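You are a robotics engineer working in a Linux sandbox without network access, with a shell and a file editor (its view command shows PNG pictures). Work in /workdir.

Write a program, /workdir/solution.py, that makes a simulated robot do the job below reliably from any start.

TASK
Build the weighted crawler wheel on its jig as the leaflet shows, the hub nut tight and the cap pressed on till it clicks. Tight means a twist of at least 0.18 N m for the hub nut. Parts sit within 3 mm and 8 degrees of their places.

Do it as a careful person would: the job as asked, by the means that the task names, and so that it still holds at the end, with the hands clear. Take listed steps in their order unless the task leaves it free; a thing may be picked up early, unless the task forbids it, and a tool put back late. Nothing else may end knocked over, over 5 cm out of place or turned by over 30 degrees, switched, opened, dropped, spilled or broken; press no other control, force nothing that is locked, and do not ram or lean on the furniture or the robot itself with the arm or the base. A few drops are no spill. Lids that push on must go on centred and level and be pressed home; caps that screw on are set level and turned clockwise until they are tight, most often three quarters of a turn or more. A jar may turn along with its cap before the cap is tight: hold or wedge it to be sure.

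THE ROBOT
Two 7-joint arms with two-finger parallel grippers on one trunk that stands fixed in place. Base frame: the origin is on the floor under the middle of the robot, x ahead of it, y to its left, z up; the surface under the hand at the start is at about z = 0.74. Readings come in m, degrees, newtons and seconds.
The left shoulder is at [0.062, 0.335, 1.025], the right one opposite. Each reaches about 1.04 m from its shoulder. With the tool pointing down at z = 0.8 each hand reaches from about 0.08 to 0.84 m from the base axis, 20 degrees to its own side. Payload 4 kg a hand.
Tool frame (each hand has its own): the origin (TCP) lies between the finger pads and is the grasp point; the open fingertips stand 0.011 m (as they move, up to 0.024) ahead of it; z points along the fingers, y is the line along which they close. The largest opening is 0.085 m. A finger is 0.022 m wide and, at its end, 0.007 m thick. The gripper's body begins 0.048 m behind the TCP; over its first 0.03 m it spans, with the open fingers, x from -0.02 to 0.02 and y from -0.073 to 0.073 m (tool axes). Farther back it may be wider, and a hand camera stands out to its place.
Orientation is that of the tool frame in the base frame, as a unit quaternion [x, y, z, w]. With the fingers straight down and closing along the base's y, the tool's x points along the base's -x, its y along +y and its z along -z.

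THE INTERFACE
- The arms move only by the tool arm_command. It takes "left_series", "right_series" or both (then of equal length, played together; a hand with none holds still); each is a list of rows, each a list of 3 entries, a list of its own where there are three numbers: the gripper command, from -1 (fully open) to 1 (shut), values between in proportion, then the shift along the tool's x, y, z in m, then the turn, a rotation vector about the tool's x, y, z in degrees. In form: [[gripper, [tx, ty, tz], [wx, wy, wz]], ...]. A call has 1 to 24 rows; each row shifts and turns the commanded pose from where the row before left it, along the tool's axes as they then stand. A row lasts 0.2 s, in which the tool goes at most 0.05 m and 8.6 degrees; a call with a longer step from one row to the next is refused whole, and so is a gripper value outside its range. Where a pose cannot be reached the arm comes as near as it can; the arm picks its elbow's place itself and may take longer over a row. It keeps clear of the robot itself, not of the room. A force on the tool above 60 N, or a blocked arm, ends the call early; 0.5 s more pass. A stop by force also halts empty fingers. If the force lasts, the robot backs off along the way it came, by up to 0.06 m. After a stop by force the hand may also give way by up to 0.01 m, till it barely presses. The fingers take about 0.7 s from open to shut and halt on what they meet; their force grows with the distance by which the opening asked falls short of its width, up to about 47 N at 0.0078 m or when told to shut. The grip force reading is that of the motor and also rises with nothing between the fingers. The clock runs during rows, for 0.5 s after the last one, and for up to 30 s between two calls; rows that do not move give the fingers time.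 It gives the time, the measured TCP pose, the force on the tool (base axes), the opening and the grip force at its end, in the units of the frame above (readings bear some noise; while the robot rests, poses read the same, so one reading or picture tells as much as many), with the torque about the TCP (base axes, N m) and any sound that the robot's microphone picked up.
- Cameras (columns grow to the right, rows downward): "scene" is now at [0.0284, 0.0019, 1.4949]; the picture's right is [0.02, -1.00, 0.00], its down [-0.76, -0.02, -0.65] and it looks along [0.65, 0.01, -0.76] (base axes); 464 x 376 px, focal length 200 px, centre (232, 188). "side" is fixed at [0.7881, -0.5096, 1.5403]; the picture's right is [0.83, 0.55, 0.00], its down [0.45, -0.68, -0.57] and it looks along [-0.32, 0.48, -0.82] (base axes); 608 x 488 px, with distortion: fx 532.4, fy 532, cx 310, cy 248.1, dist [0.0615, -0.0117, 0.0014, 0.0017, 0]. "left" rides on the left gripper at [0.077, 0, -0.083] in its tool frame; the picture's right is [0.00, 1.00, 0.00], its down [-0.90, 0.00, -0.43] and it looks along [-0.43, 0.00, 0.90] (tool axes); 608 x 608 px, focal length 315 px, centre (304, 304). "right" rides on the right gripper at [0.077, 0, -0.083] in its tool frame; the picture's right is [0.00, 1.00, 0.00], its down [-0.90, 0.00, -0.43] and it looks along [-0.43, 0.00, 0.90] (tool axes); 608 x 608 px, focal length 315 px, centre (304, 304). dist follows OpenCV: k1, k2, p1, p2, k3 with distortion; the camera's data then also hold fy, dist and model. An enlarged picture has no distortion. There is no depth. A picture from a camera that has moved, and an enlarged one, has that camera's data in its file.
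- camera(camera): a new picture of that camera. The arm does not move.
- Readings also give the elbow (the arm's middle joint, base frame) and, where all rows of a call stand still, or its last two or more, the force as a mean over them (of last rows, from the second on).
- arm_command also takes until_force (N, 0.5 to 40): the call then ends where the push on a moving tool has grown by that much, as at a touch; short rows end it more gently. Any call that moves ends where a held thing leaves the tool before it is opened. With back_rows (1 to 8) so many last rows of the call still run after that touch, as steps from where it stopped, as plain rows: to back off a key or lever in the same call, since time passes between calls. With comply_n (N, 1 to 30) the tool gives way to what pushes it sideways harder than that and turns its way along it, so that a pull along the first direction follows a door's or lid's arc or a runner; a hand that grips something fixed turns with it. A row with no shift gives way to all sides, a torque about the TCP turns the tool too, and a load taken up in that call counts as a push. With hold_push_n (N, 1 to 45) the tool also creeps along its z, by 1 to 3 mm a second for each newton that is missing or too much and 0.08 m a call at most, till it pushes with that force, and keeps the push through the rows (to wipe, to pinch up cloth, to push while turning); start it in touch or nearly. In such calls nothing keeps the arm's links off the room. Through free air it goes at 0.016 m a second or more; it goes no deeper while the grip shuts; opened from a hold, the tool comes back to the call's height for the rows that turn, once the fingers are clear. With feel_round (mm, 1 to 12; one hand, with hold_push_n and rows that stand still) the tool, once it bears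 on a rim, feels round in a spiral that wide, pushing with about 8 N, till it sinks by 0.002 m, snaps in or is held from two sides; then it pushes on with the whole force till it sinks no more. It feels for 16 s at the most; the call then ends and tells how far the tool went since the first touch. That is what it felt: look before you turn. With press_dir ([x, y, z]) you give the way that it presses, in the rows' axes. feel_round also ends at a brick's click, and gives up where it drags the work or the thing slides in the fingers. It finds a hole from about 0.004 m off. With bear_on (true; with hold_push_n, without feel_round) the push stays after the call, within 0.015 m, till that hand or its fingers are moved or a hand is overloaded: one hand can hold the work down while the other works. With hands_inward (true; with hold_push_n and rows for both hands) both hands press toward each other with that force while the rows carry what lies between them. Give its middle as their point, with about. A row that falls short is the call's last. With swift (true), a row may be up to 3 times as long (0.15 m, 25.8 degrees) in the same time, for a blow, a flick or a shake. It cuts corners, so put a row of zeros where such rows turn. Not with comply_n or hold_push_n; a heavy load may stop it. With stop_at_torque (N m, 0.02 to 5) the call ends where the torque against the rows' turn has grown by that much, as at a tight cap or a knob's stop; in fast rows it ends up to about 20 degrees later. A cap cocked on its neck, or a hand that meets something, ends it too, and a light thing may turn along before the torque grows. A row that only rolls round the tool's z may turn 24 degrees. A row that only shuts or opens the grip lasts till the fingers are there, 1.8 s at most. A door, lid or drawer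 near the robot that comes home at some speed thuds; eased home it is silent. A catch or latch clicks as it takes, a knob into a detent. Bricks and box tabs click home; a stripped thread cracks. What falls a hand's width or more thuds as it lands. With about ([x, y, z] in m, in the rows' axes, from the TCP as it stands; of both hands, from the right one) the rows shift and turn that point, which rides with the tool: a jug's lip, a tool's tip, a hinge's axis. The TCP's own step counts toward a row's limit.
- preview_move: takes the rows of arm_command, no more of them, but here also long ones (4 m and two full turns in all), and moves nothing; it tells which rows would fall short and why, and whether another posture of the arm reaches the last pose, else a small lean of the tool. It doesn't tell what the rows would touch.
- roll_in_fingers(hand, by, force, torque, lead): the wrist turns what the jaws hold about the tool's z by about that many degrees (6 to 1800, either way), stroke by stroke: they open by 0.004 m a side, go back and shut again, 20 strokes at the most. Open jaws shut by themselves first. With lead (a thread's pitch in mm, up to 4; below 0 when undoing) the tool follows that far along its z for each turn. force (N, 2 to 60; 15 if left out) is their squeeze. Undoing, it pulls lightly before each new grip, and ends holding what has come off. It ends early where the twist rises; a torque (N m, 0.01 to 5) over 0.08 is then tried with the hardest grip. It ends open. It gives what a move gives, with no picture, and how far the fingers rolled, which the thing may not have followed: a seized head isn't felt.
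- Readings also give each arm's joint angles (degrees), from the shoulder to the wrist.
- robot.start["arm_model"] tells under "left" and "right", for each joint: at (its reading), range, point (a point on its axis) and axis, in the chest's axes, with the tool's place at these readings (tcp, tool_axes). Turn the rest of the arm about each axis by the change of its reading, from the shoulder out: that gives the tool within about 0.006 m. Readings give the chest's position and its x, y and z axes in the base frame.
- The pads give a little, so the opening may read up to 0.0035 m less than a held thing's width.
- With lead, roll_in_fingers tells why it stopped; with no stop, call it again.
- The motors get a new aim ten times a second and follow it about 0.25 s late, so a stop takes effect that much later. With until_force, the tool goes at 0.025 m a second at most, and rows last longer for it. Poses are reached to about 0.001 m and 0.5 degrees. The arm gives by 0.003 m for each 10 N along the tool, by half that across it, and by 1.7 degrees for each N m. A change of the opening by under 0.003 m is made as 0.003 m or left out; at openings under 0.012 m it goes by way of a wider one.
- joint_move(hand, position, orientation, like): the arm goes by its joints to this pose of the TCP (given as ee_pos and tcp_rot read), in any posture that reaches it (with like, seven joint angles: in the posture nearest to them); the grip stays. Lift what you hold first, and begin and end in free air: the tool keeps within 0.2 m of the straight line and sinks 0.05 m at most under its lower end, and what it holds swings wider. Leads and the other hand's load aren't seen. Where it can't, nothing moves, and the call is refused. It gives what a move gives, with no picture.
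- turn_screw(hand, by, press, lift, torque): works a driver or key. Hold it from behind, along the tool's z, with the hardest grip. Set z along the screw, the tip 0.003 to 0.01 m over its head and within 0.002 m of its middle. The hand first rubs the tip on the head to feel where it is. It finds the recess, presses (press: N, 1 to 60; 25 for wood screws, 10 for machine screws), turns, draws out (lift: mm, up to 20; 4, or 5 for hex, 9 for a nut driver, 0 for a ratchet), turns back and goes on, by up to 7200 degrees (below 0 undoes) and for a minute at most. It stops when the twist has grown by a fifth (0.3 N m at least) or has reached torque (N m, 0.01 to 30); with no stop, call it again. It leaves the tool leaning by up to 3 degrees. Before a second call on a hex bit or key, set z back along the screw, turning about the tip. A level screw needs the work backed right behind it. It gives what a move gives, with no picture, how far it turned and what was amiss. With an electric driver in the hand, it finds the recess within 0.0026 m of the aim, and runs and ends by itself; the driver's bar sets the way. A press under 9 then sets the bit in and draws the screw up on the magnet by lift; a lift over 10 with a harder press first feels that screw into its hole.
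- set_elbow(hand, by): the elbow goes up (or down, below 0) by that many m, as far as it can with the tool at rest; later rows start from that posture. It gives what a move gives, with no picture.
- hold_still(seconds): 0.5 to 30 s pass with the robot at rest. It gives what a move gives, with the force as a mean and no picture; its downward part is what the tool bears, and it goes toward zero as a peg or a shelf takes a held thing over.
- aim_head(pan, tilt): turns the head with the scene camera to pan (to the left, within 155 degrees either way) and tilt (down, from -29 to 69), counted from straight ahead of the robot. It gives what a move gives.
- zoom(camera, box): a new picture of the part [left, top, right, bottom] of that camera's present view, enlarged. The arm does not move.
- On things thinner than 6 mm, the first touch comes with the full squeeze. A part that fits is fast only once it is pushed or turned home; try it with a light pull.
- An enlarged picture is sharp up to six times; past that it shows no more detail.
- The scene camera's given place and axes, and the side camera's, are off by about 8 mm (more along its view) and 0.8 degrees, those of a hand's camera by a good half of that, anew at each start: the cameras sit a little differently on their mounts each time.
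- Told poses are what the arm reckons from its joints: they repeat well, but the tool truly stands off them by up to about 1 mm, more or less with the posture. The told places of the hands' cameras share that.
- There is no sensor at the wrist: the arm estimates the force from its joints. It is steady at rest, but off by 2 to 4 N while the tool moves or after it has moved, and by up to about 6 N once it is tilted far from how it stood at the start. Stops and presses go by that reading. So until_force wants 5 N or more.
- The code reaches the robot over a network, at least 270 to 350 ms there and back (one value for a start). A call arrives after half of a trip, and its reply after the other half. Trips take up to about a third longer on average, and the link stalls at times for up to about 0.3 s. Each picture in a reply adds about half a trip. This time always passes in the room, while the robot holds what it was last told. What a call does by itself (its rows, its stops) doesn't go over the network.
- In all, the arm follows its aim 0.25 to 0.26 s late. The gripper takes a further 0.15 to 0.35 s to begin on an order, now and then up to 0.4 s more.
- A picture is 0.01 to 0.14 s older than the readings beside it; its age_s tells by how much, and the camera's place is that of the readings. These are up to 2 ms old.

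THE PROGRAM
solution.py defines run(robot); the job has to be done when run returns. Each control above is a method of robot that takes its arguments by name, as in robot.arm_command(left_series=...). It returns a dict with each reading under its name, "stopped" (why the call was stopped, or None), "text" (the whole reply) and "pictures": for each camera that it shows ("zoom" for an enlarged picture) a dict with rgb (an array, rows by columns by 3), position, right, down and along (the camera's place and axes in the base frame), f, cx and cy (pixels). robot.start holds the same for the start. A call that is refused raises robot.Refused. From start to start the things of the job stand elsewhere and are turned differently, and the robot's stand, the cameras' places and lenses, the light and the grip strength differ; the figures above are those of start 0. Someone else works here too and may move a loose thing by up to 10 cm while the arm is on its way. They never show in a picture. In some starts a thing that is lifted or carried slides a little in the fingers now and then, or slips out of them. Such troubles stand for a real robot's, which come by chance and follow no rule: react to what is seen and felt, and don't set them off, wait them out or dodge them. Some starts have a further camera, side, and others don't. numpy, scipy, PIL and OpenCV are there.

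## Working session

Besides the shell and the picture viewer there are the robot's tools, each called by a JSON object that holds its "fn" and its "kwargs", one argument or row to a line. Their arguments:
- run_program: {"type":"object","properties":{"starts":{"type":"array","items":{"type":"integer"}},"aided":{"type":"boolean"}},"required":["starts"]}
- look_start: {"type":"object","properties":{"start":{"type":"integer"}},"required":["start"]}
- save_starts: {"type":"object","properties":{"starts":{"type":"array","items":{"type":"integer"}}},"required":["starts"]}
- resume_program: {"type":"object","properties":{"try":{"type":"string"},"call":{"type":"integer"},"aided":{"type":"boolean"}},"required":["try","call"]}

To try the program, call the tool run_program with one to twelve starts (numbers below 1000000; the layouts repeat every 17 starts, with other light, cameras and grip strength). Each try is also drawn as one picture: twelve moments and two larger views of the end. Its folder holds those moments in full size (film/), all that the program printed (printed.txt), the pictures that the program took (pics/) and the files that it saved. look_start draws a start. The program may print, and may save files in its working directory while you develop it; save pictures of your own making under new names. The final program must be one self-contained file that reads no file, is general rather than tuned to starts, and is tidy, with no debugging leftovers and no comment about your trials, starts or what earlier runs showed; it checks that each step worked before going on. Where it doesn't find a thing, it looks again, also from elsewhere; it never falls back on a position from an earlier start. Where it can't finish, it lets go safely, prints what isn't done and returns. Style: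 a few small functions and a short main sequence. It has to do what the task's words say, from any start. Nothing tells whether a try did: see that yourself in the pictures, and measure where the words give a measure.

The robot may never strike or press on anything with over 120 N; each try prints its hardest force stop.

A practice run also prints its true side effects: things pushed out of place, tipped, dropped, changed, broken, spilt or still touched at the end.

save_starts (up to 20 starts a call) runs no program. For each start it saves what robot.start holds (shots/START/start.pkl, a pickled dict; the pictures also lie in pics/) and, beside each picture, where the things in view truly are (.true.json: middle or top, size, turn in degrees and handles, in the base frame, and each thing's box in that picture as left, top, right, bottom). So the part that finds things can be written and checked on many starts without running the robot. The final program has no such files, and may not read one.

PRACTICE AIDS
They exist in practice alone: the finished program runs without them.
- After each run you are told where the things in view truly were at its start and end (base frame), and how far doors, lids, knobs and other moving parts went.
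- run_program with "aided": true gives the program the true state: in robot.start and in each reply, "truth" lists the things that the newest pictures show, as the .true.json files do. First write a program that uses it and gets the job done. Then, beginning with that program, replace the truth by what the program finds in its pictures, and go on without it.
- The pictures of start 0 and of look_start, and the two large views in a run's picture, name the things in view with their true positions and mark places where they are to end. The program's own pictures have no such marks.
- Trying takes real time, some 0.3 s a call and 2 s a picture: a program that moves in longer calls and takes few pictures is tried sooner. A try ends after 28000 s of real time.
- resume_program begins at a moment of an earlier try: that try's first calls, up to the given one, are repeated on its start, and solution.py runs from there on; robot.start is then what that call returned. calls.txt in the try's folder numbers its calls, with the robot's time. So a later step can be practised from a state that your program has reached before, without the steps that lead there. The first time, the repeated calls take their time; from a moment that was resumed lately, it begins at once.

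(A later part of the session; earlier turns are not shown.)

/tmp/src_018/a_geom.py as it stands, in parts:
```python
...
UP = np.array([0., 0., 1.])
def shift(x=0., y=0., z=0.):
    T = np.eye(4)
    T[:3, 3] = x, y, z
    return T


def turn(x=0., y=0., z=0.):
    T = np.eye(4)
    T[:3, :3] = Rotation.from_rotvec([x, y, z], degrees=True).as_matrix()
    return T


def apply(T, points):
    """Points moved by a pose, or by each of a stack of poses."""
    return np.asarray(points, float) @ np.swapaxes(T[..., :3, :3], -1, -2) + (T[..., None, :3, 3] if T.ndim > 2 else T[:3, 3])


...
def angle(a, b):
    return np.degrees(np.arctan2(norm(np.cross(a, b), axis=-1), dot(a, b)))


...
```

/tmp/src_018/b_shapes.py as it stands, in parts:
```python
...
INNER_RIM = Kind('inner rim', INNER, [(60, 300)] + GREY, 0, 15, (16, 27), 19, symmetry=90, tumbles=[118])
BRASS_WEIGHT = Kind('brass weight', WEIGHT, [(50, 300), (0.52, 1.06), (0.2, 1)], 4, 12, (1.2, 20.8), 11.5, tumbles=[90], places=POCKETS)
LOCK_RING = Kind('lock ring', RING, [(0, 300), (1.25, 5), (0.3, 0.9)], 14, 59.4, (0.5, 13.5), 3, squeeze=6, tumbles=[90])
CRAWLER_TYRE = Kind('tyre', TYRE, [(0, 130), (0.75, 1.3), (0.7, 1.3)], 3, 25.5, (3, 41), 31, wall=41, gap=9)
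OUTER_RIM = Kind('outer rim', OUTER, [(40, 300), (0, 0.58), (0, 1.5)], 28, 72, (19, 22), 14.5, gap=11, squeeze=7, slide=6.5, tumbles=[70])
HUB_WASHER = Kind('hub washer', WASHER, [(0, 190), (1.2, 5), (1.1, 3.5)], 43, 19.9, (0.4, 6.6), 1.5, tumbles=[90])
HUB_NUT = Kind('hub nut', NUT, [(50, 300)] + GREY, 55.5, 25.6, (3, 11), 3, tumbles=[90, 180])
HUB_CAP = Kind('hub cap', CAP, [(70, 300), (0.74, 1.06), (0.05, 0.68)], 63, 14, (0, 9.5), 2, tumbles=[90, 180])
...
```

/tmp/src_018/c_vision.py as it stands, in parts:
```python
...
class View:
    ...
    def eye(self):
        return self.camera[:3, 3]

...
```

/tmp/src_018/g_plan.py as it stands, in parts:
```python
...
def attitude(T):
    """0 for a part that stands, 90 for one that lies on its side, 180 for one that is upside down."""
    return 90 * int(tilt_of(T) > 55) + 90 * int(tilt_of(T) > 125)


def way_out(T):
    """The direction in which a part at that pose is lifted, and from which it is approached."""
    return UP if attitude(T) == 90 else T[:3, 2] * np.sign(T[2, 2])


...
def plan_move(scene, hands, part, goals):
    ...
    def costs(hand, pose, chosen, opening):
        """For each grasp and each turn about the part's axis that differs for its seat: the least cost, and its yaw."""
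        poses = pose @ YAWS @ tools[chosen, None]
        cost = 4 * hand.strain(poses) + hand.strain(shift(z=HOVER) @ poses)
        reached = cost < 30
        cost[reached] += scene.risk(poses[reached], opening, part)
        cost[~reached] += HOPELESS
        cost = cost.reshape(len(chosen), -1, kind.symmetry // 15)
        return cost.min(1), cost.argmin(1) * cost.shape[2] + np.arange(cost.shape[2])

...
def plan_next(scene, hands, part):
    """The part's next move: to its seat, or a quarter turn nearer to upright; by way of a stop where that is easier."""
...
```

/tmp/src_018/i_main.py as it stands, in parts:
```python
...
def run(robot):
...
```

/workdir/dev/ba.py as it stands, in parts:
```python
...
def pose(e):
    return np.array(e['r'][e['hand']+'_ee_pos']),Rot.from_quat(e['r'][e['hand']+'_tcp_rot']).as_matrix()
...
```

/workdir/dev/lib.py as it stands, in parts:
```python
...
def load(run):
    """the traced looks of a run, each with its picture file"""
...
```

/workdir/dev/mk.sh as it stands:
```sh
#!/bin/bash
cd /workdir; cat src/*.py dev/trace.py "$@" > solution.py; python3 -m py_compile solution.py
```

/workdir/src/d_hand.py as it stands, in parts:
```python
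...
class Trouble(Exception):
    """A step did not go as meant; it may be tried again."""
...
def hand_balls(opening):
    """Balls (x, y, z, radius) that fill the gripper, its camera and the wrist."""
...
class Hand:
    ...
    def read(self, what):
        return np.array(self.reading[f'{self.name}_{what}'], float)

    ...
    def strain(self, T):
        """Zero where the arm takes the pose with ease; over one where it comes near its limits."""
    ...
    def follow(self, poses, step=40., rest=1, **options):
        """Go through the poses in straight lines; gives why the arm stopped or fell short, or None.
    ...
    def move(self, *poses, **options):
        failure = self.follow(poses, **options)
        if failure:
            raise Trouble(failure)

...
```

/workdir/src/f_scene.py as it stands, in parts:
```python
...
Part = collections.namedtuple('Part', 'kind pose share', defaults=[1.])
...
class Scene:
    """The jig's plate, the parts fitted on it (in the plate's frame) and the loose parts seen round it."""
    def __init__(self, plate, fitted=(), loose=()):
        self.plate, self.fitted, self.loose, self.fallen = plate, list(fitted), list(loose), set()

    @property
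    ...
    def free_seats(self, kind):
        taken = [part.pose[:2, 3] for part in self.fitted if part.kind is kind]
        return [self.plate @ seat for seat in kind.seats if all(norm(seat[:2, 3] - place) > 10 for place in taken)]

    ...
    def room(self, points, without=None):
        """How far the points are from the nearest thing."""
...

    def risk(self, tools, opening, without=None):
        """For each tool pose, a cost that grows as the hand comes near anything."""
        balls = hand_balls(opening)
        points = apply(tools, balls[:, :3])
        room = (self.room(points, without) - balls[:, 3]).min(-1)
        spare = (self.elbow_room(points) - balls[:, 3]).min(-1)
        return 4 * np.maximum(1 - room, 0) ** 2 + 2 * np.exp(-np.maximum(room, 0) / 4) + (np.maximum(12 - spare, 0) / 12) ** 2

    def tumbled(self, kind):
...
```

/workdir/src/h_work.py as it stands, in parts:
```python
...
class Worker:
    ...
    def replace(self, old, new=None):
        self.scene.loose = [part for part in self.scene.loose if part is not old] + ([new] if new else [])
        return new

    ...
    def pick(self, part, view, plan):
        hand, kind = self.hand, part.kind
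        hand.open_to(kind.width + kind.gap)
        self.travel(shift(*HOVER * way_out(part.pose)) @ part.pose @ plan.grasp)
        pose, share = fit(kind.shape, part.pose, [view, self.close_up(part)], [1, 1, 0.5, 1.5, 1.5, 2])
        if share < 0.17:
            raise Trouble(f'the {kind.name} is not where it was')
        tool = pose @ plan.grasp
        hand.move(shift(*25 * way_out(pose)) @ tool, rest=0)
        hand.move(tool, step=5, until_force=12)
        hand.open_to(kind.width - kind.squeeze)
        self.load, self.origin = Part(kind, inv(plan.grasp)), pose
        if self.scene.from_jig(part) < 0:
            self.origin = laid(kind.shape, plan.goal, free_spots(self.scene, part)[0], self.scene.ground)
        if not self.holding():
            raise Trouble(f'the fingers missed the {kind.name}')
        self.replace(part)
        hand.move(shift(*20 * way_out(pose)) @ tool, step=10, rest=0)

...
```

```bash
cd /workdir; python3 - <<'E'
def sub(f,a,b):
    s=open(f).read(); assert s.count(a)==1,(f,a,s.count(a)); open(f,'w').write(s.replace(a,b))
sub('src/f_scene.py',"""        self.plate, self.fitted, self.loose, self.fallen = plate, list(fitted), list(loose), set()
""","""        self.plate, self.fitted, self.loose = plate, list(fitted), list(loose)
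        self.fallen, self.blocked = set(), []
""")
sub('src/f_scene.py','''    def risk(self, tools, opening, without=None):
        """For each tool pose, a cost that grows as the hand comes near anything."""
        balls = hand_balls(opening)
''','''    def risk(self, tools, openings, without=None):
        """For each tool pose, a cost that grows as the hand comes near anything, or near a pose in which it was blocked."""
        balls = np.unique(np.vstack([hand_balls(opening) for opening in openings]), axis=0)
''')
sub('src/f_scene.py',"""        return 4 * np.maximum(1 - room, 0) ** 2 + 2 * np.exp(-np.maximum(room, 0) / 4) + (np.maximum(12 - spare, 0) / 12) ** 2
""","""        known = 4 * np.maximum(1 - room, 0) ** 2 + 2 * np.exp(-np.maximum(room, 0) / 4)
        unknown = (np.maximum(12 - spare, 0) / 12) ** 2 + np.clip(-2 * spare, 0, 20)
        felt = sum(20 * (norm((tools - T)[..., :3, 3], axis=-1) < 20) * (tools[..., :3, 1] @ T[:3, 1]) ** 8 for T in self.blocked)
        return known + unknown + felt
""")
sub('src/g_plan.py',"scene.risk(poses[reached], opening, part)","scene.risk(poses[reached], (kind.width, opening), part)")
sub('src/h_work.py',"[1, 1, 0.5, 1.5, 1.5, 2])\n        if share < 0.17:","[1, 1, 0.5, 1.5, 1.5, 2], 3)\n        if share < 0.17:")
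sub('src/h_work.py',"""        hand.move(shift(*25 * way_out(pose)) @ tool, rest=0)
        hand.move(tool, step=5, until_force=12)
""","""        if hand.follow([shift(*35 * way_out(pose)) @ tool, tool], step=5, until_force=12):
            self.scene.blocked.append(tool)
            raise Trouble(f'the hand did not get down to the {kind.name}')
""")
E
cat > /tmp/t9.py <<'E'
import sys,time
SRC=sys.argv[1]
import pickle,glob,json,os
for _f in sorted(glob.glob(SRC+'/*.py')): exec(compile(open(_f).read(),_f,'exec'))
np.set_printoptions(precision=1,suppress=True,linewidth=200)
from multiprocessing import Pool
class R: start={s+k:v for s in ('left','right') for k,v in (('_ee_pos',[0,0,0]),('_tcp_rot',[0,1,0,0]))}
K={'inner rim':INNER_RIM,'brass weight':BRASS_WEIGHT,'green lock ring':LOCK_RING,'crawler tyre':CRAWLER_TYRE,'outer rim':OUTER_RIM,'hub washer':HUB_WASHER,'hub nut':HUB_NUT,'hub cap':HUB_CAP}
SH={'INNER':INNER_RIM,'WEIGHT':BRASS_WEIGHT,'RING':LOCK_RING,'TYRE':CRAWLER_TYRE,'OUTER':OUTER_RIM,'WASHER':HUB_WASHER,'NUT':HUB_NUT,'CAP':HUB_CAP}
def job(run):
    d=pickle.load(open(f'/workdir/runs/{run}/log.pkl','rb')); plate=d['log'][-1]['plate']
    picks=[]
    for f in d['fits']:
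        if f['who']=='pick' and not any(norm(f['pose'][:3,3]-p.pose[:3,3])<12 for p in picks): picks.append(Part(SH[f['shape']],f['pose']))
    sc=Scene(plate,[],picks); hands=[Hand(R,'left'),Hand(R,'right')]; out=[]
    for p in list(picks):
        if sc.free_seats(p.kind):
            t=time.process_time(); pl=plan_next(sc,hands,p); g=inv(plate)@pl.goal; T=p.pose@pl.grasp
            out.append('%s %-12s %s cost %4.1f lean %2.0f held %s goal %s cpu %.1f'%(run[-2:],p.kind.name,pl.hand.name[0],pl.cost,angle(pl.grasp[:3,2],-UP),inv(pl.grasp)[:3,3],g[:3,3],time.process_time()-t))
            seat=min(sc.free_seats(p.kind),key=lambda s:norm(s[:3,3]-pl.goal[:3,3]))
            if attitude(p.pose)==0: sc.fitted.append(Part(p.kind,inv(plate)@seat))
        sc.loose=[q for q in sc.loose if q is not p]
    return out
for o in Pool(4).map(job,['018_start%d'%k for k in range(41,50)]+['015_start%d'%k for k in (38,)]+['012_start34','013_start35','013_start36','013_start37','013_start40']): print('\n'.join(o))
E
ls /tmp/src_018; python3 /tmp/t9.py /tmp/src_018 > /tmp/a.txt; python3 /tmp/t9.py src > /tmp/b.txt; paste -d'\n' /tmp/a.txt /tmp/b.txt | awk 'NR%2{a=$0;next}{x=a;y=$0; sub(/cost +[0-9.]+/,"",x); sub(/cost +[0-9.]+/,"",y); sub(/cpu.*/,"",x); sub(/cpu.*/,"",y); gsub(/[- ]/,"",x); gsub(/[- ]/,"",y); if(x!=y){print a; print $0; print ""}}' | head -150; awk '{print $NF}' /tmp/b.txt | sort -n | tail -3
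```

```text
a_geom.py
b_shapes.py
c_vision.py
d_hand.py
e_bench.py
f_scene.py
g_plan.py
h_work.py
i_main.pymultiprocessing.pool.RemoteTraceback: 
"""
Traceback (most recent call last):
  File "/tmp/t9.py", line 11, in job
    d=pickle.load(open(f'/workdir/runs/{run}/log.pkl','rb')); plate=d['log'][-1]['plate']
                  ~~~~^^^^^^^^^^^^^^^^^^^^^^^^^^^^^^^^^^^^^
FileNotFoundError: [Errno 2] No such file or directory: '/workdir/runs/012_start34/log.pkl'
"""

The above exception was the direct cause of the following exception:

Traceback (most recent call last):
  File "/tmp/t9.py", line 24, in <module>
    for o in Pool(4).map(job,['018_start%d'%k for k in range(41,50)]+['015_start%d'%k for k in (38,)]+['012_start34','013_start35','013_start36','013_start37','013_start40']): print('\n'.join(o))
             ~~~~~~~~~~~^^^^^^^^^^^^^^^^^^^^^^^^^^^^^^^^^^^^^^^^^^^^^^^^^^^^^^^^^^^^^^^^^^^^^^^^^^^^^^^^^^^^^^^^^^^^^^^^^^^^^^^^^^^^^^^^^^^^^^^^^^^^^^^^^^^^^^^^^^^^^^^^^^^^^^
FileNotFoundError: [Errno 2] No such file or directory: '/workdir/runs/012_start34/log.pkl'
multiprocessing.pool.RemoteTraceback: 
"""
Traceback (most recent call last):
  File "/tmp/t9.py", line 11, in job
    d=pickle.load(open(f'/workdir/runs/{run}/log.pkl','rb')); plate=d['log'][-1]['plate']
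                  ~~~~^^^^^^^^^^^^^^^^^^^^^^^^^^^^^^^^^^^^^
FileNotFoundError: [Errno 2] No such file or directory: '/workdir/runs/012_start34/log.pkl'
"""

The above exception was the direct cause of the following exception:

Traceback (most recent call last):
  File "/tmp/t9.py", line 24, in <module>
    for o in Pool(4).map(job,['018_start%d'%k for k in range(41,50)]+['015_start%d'%k for k in (38,)]+['012_start34','013_start35','013_start36','013_start37','013_start40']): print('\n'.join(o))
             ~~~~~~~~~~~^^^^^^^^^^^^^^^^^^^^^^^^^^^^^^^^^^^^^^^^^^^^^^^^^^^^^^^^^^^^^^^^^^^^^^^^^^^^^^^^^^^^^^^^^^^^^^^^^^^^^^^^^^^^^^^^^^^^^^^^^^^^^^^^^^^^^^^^^^^^^^^^^^^^^^
FileNotFoundError: [Errno 2] No such file or directory: '/workdir/runs/012_start34/log.pkl'
```

```bash
cd /workdir; ls runs/*/log.pkl | tr '\n' ' '; sed -i "s/\['012_start34',/['011_start34',/" /tmp/t9.py; python3 /tmp/t9.py /tmp/src_018 > /tmp/a.txt 2>/tmp/err; tail -1 /tmp/err | cut -c1-200; python3 /tmp/t9.py src > /tmp/b.txt 2>/tmp/err; cat > /tmp/cmp.sh <<'E'
paste -d'\n' /tmp/a.txt /tmp/b.txt | awk 'NR%2{a=$0;next}{x=a;y=$0; sub(/cost +[0-9.]+/,"",x); sub(/cost +[0-9.]+/,"",y); sub(/cpu.*/,"",x); sub(/cpu.*/,"",y); gsub(/[- ]/,"",x); gsub(/[- ]/,"",y); if(x!=y){print a; print $0}}' | tr -s ' ' | head -150; awk '{print $NF}' /tmp/b.txt | sort -n | tail -3
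E
sh /tmp/cmp.sh
```

```text
runs/004_start0/log.pkl runs/005_start0/log.pkl runs/006_start0/log.pkl runs/006_start14/log.pkl runs/006_start5/log.pkl runs/007_start14/log.pkl runs/007_start17/log.pkl runs/007_start18/log.pkl runs/007_start19/log.pkl runs/007_start20/log.pkl runs/007_start21/log.pkl runs/007_start22/log.pkl runs/007_start23/log.pkl runs/007_start24/log.pkl runs/007_start25/log.pkl runs/007_start26/log.pkl runs/007_start27/log.pkl runs/008_start14/log.pkl runs/008_start25/log.pkl runs/009_start14/log.pkl runs/009_start25/log.pkl runs/010_start28/log.pkl runs/010_start29/log.pkl runs/010_start30/log.pkl runs/010_start31/log.pkl runs/010_start32/log.pkl runs/010_start33/log.pkl runs/010_start34/log.pkl runs/010_start35/log.pkl runs/010_start36/log.pkl runs/010_start37/log.pkl runs/010_start38/log.pkl runs/010_start40/log.pkl runs/011_start28/log.pkl runs/011_start29/log.pkl runs/011_start31/log.pkl runs/011_start34/log.pkl runs/011_start36/log.pkl runs/011_start40/log.pkl runs/013_start28/log.pkl runs/013_start29/log.pkl runs/013_start35/log.pkl runs/013_start36/log.pkl runs/013_start37/log.pkl runs/013_start40/log.pkl runs/015_start25/log.pkl runs/015_start26/log.pkl runs/015_start30/log.pkl runs/015_start32/log.pkl runs/015_start33/log.pkl runs/015_start38/log.pkl runs/016_start25/log.pkl runs/016_start26/log.pkl runs/016_start30/log.pkl runs/016_start32/log.pkl runs/016_start33/log.pkl runs/016_start38/log.pkl runs/017_start25/log.pkl runs/017_start32/log.pkl runs/017_start33/log.pkl runs/017_start38/log.pkl runs/018_start41/log.pkl runs/018_start42/log.pkl runs/018_start43/log.pkl runs/018_start44/log.pkl runs/018_start45/log.pkl runs/018_start46/log.pkl runs/018_start47/log.pkl runs/018_start48/log.pkl runs/018_start49/log.pkl 42 hub cap r cost 4.9 lean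 8 held [-0.7 0. 29.5] goal [ 0. 0. 63.] cpu 0.2
42 hub cap r cost 5.6 lean 8 held [ 2.3 0. 29.9] goal [ 0. 0. 63.] cpu 0.4
43 lock ring l cost 1.5 lean 0 held [ 0. 0. 22.2] goal [ 0. 0. 14.] cpu 0.4
43 lock ring l cost 2.9 lean 0 held [ 0. 0. 23.7] goal [ 0. 0. 14.] cpu 0.9
46 hub cap l cost 4.9 lean 8 held [ 0.7 0. 29.5] goal [-0. 0. 63.] cpu 0.3
46 hub cap l cost 5.6 lean 8 held [-2.3 0. 29.9] goal [-0. 0. 63.] cpu 0.5
49 hub cap r cost 4.7 lean 0 held [ 0. -0. 29.5] goal [ 0. 0. 63.] cpu 0.2
49 hub cap r cost 5.4 lean 0 held [ 6. 0. 29.5] goal [ 0. 0. 63.] cpu 0.5
36 hub cap r cost 5.7 lean 8 held [ 5.5 -0. 28.8] goal [ 0. 0. 63.] cpu 0.1
36 hub cap r cost 6.6 lean 8 held [ 2.3 -0. 29.9] goal [ 0. 0. 63.] cpu 0.3
37 hub cap l cost 4.9 lean 8 held [-0.7 -0. 29.5] goal [-0. -0. 63.] cpu 0.2
37 hub cap l cost 5.7 lean 8 held [-2.3 -0. 29.9] goal [-0. -0. 63.] cpu 0.4
40 brass weight r cost 1.5 lean 0 held [ 0. -0. 36.] goal [ 0. 19. 4.] cpu 0.8
40 brass weight l cost 1.7 lean 0 held [ 0. -0. 36.] goal [ 0. 19. 4.] cpu 1.4
40 hub nut l cost 1.9 lean 8 held [ 0.6 0. 28.5] goal [ 0. 0. 55.5] cpu 0.3
40 hub nut l cost 2.0 lean 8 held [ 6.6 0. 27.7] goal [ 0. 0. 55.5] cpu 0.7
37.0
40.7
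42.7
```

```bash
cd /workdir; wc -l /tmp/a.txt /tmp/b.txt; grep -h "^43 hub cap\|^44 brass\|^41 brass" /tmp/a.txt /tmp/b.txt | tr -s ' '; awk '$NF>3' /tmp/a.txt /tmp/b.txt | tr -s ' '; grep "cpu" runs/018*/trace.txt
```

```text
  162 /tmp/a.txt
  162 /tmp/b.txt
  324 total
41 brass weight r cost 1.7 lean 0 held [ 0. 0. 36.] goal [-19. 0. 4.] cpu 0.7
41 brass weight l cost 1.4 lean 0 held [ 0. 0. 36.] goal [19. 0. 4.] cpu 0.6
41 brass weight l cost 2.0 lean 8 held [-1.8 -0. 37.4] goal [ 0. 19. 4.] cpu 0.4
41 brass weight l cost 1.5 lean 0 held [ 0. -0. 36.] goal [ 0. -19. 4.] cpu 0.3
43 hub cap r cost 11.5 lean 8 held [-0.9 0. 30.9] goal [ 0. 0. 63.] cpu 1.4
44 brass weight r cost 2.0 lean 8 held [-1.8 0. 37.4] goal [-19. 0. 4.] cpu 0.7
44 brass weight l cost 1.4 lean 0 held [ 0. -0. 36.] goal [ 0. 19. 4.] cpu 0.5
44 brass weight r cost 2.0 lean 8 held [ 1.8 -0. 37.4] goal [ -0. -19. 4.] cpu 0.3
44 brass weight r cost 3.0 lean 16 held [-6.9 -0. 37.6] goal [19. 0. 4.] cpu 0.2
41 brass weight r cost 1.7 lean 0 held [ 0. 0. 36.] goal [-19. 0. 4.] cpu 1.5
41 brass weight l cost 1.5 lean 0 held [ 0. 0. 36.] goal [19. 0. 4.] cpu 1.2
41 brass weight l cost 2.1 lean 8 held [-1.8 -0. 37.4] goal [ 0. 19. 4.] cpu 0.8
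41 brass weight l cost 1.6 lean 0 held [ 0. -0. 36.] goal [ 0. -19. 4.] cpu 0.7
43 hub cap r cost 11.8 lean 8 held [ 0.9 0. 30.9] goal [ 0. 0. 63.] cpu 3.0
44 brass weight r cost 2.1 lean 8 held [-1.8 0. 37.4] goal [-19. 0. 4.] cpu 1.3
44 brass weight l cost 1.5 lean 0 held [ 0. -0. 36.] goal [ 0. 19. 4.] cpu 1.0
44 brass weight r cost 2.1 lean 8 held [ 1.8 0. 37.4] goal [ -0. -19. 4.] cpu 0.7
44 brass weight r cost 3.0 lean 16 held [-6.9 -0. 37.6] goal [19. 0. 4.] cpu 0.3
34 brass weight l cost 6.9 lean 106 held [-17.4 -0. 19.5] goal [-70. 111. -4.] cpu 18.3
40 hub cap r cost 11.6 lean 106 held [-10.2 -0. 21.6] goal [ 30.8 120.8 -3. ] cpu 16.7
40 hub cap l cost 9.2 lean 45 held [-0.9 0. 25. ] goal [-70. 125. -1.] cpu 18.3
34 brass weight l cost 7.1 lean 106 held [-17.4 -0. 19.5] goal [-70. 111. -4.] cpu 42.7
34 brass weight l cost 3.2 lean 45 held [ 5.1 0. 32.5] goal [ -35. -200. -10.] cpu 5.2
40 hub cap r cost 12.1 lean 106 held [-10.2 -0. 21.6] goal [ 30.8 120.8 -3. ] cpu 40.7
40 hub cap l cost 9.3 lean 45 held [-0.9 0. 25. ] goal [-70. 125. -1.] cpu 37.0
runs/018_start41/trace.txt:max left elbow y [0.3791, 428.9] cpu 86
runs/018_start42/trace.txt:max left elbow y [0.4308, 1.1] cpu 95
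runs/018_start43/trace.txt:max left elbow y [0.3522, 565.8] cpu 113
runs/018_start44/trace.txt:max left elbow y [0.372, 1.1] cpu 108
runs/018_start45/trace.txt:max left elbow y [0.3372, 689.1] cpu 121
runs/018_start46/trace.txt:max left elbow y [0.4481, 1.2] cpu 103
runs/018_start47/trace.txt:max left elbow y [0.3899, 468.1] cpu 103
runs/018_start48/trace.txt:max left elbow y [0.406, 465.4] cpu 104
runs/018_start49/trace.txt:max left elbow y [0.347, 566.6] cpu 95
```

```bash
cd /workdir; cat > /tmp/t10.py <<'E'
exec(open('/workdir/dev/lib.py').read())
class R: start={s+k:v for s in ('left','right') for k,v in (('_ee_pos',[0,0,0]),('_tcp_rot',[0,1,0,0]))}
for run,fi,seat in (('018_start44',26,0),('018_start41',None,1)):
    d=load(run); plate=d['log'][-1]['plate']
    f=d['fits'][fi] if fi else [f for f in d['fits'] if f['who']=='pick'][3]
    part=Part(BRASS_WEIGHT,f['pose'])
    sc=Scene(plate,[Part(INNER_RIM,np.eye(4))]+[Part(BRASS_WEIGHT,s) for k,s in enumerate(BRASS_WEIGHT.seats) if k!=seat and (fi or k!=3)],[part])
    hands=[Hand(R,'left'),Hand(R,'right')]
    pl=plan_next(sc,hands,part); T=pl.goal@pl.grasp; print(run,pl.cost,pl.hand.name,'tool x',(inv(plate)@T)[:3,0],'at',(inv(plate)@pl.goal)[:3,3])
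    for a in range(-90,91,15):
        T=pl.goal@turn(z=a)@pl.grasp; o=[]
        for op in (12,17):
            b=hand_balls(op); r=sc.room(apply(T,b[:,:3]),part)-b[:,3]; o.append('%.1f %s'%(r.min(),b[r.argmin()]))
        print(a,o,'strain %.1f'%(4*pl.hand.strain(T)))
E
python3 /tmp/t10.py
```

```text
018_start44 3.005803423711786 right tool x [ 0.96 -0.    0.28] at [19.  0.  4.]
-90 ['-7.2 [  0.   16.  -12.5  12. ]', '-7.8 [  0.    18.5  -12.58  12.  ]'] strain 63.6
-75 ['-11.7 [  0.   16.  -12.5  12. ]', '-12.8 [  0.    18.5  -12.58  12.  ]'] strain 20.5
-60 ['-12.8 [  0.   16.  -12.5  12. ]', '-11.9 [  0.    18.5  -12.58  12.  ]'] strain 0.6
-45 ['-8.3 [  0.   16.  -12.5  12. ]', '-7.0 [  0.    18.5  -12.58  12.  ]'] strain 0.0
-30 ['-4.1 [  0.   26.  -29.5  19. ]', '-2.3 [-7.5  12.   -7.58  3.5 ]'] strain 0.0
-15 ['0.1 [-14.   13.  -19.5   6. ]', '1.6 [-11.     8.5   24.42   0.  ]'] strain 0.0
0 ['1.5 [-11.    6.   24.5   0. ]', '1.6 [-11.     8.5   24.42   0.  ]'] strain 0.0
15 ['0.1 [-14.  -13.  -19.5   6. ]', '1.6 [-11.     8.5   24.42   0.  ]'] strain 0.0
30 ['-4.1 [  0.  -26.  -29.5  19. ]', '-2.3 [ -7.5  -12.    -7.58   3.5 ]'] strain 0.0
45 ['-8.3 [  0.  -16.  -12.5  12. ]', '-7.0 [  0.   -18.5  -12.58  12.  ]'] strain 0.0
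60 ['-12.8 [  0.  -16.  -12.5  12. ]', '-11.9 [  0.   -18.5  -12.58  12.  ]'] strain 0.0
75 ['-11.7 [  0.  -16.  -12.5  12. ]', '-12.8 [  0.   -18.5  -12.58  12.  ]'] strain 0.0
90 ['-7.2 [  0.  -16.  -12.5  12. ]', '-7.8 [  0.   -18.5  -12.58  12.  ]'] strain 0.0
018_start41 2.1428595151393837 left tool x [-0.   -0.99  0.14] at [ 0. 19.  4.]
-90 ['-10.2 [  0.  -26.  -29.5  19. ]', '-9.8 [  0.   -18.5  -12.58  12.  ]'] strain 10.1
-75 ['-6.4 [  0.  -26.  -29.5  19. ]', '-5.7 [  5.   -18.    17.42   2.5 ]'] strain 1.8
-60 ['-5.1 [ 14.  -13.  -19.5   6. ]', '-7.1 [ 14.   -15.5  -19.58   6.  ]'] strain 0.0
-45 ['-5.0 [ 11.  -13.   24.5   0. ]', '-4.4 [  7.5  -12.    20.42   3.5 ]'] strain 0.0
-30 ['-1.4 [ 7.5 -9.5 20.5  3.5]', '-1.9 [11.   -8.5  24.42  0.  ]'] strain 0.0
-15 ['-0.1 [11.  -6.  24.5  0. ]', '0.8 [11.   -8.5  24.42  0.  ]'] strain 0.0
0 ['1.7 [-11.    6.   24.5   0. ]', '2.1 [-11.     8.5   24.42   0.  ]'] strain 0.0
15 ['-0.1 [11.   6.  24.5  0. ]', '0.8 [11.    8.5  24.42  0.  ]'] strain 0.0
30 ['-1.4 [ 7.5  9.5 20.5  3.5]', '-1.9 [11.    8.5  24.42  0.  ]'] strain 0.0
45 ['-5.0 [11.  13.  24.5  0. ]', '-4.4 [ 7.5  12.   20.42  3.5 ]'] strain 0.0
60 ['-5.1 [ 14.   13.  -19.5   6. ]', '-7.1 [ 14.    15.5  -19.58   6.  ]'] strain 0.0
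75 ['-6.4 [  0.   26.  -29.5  19. ]', '-5.7 [ 5.   18.   17.42  2.5 ]'] strain 0.0
90 ['-10.2 [  0.   26.  -29.5  19. ]', '-9.8 [  0.    18.5  -12.58  12.  ]'] strain 0.0
```

```bash
cd /workdir; dev/mk.sh; cp -r src /tmp/src_019; python3 -m pyflakes solution.py 2>&1 | head
```

```text
python3.13: No module named pyflakes
```

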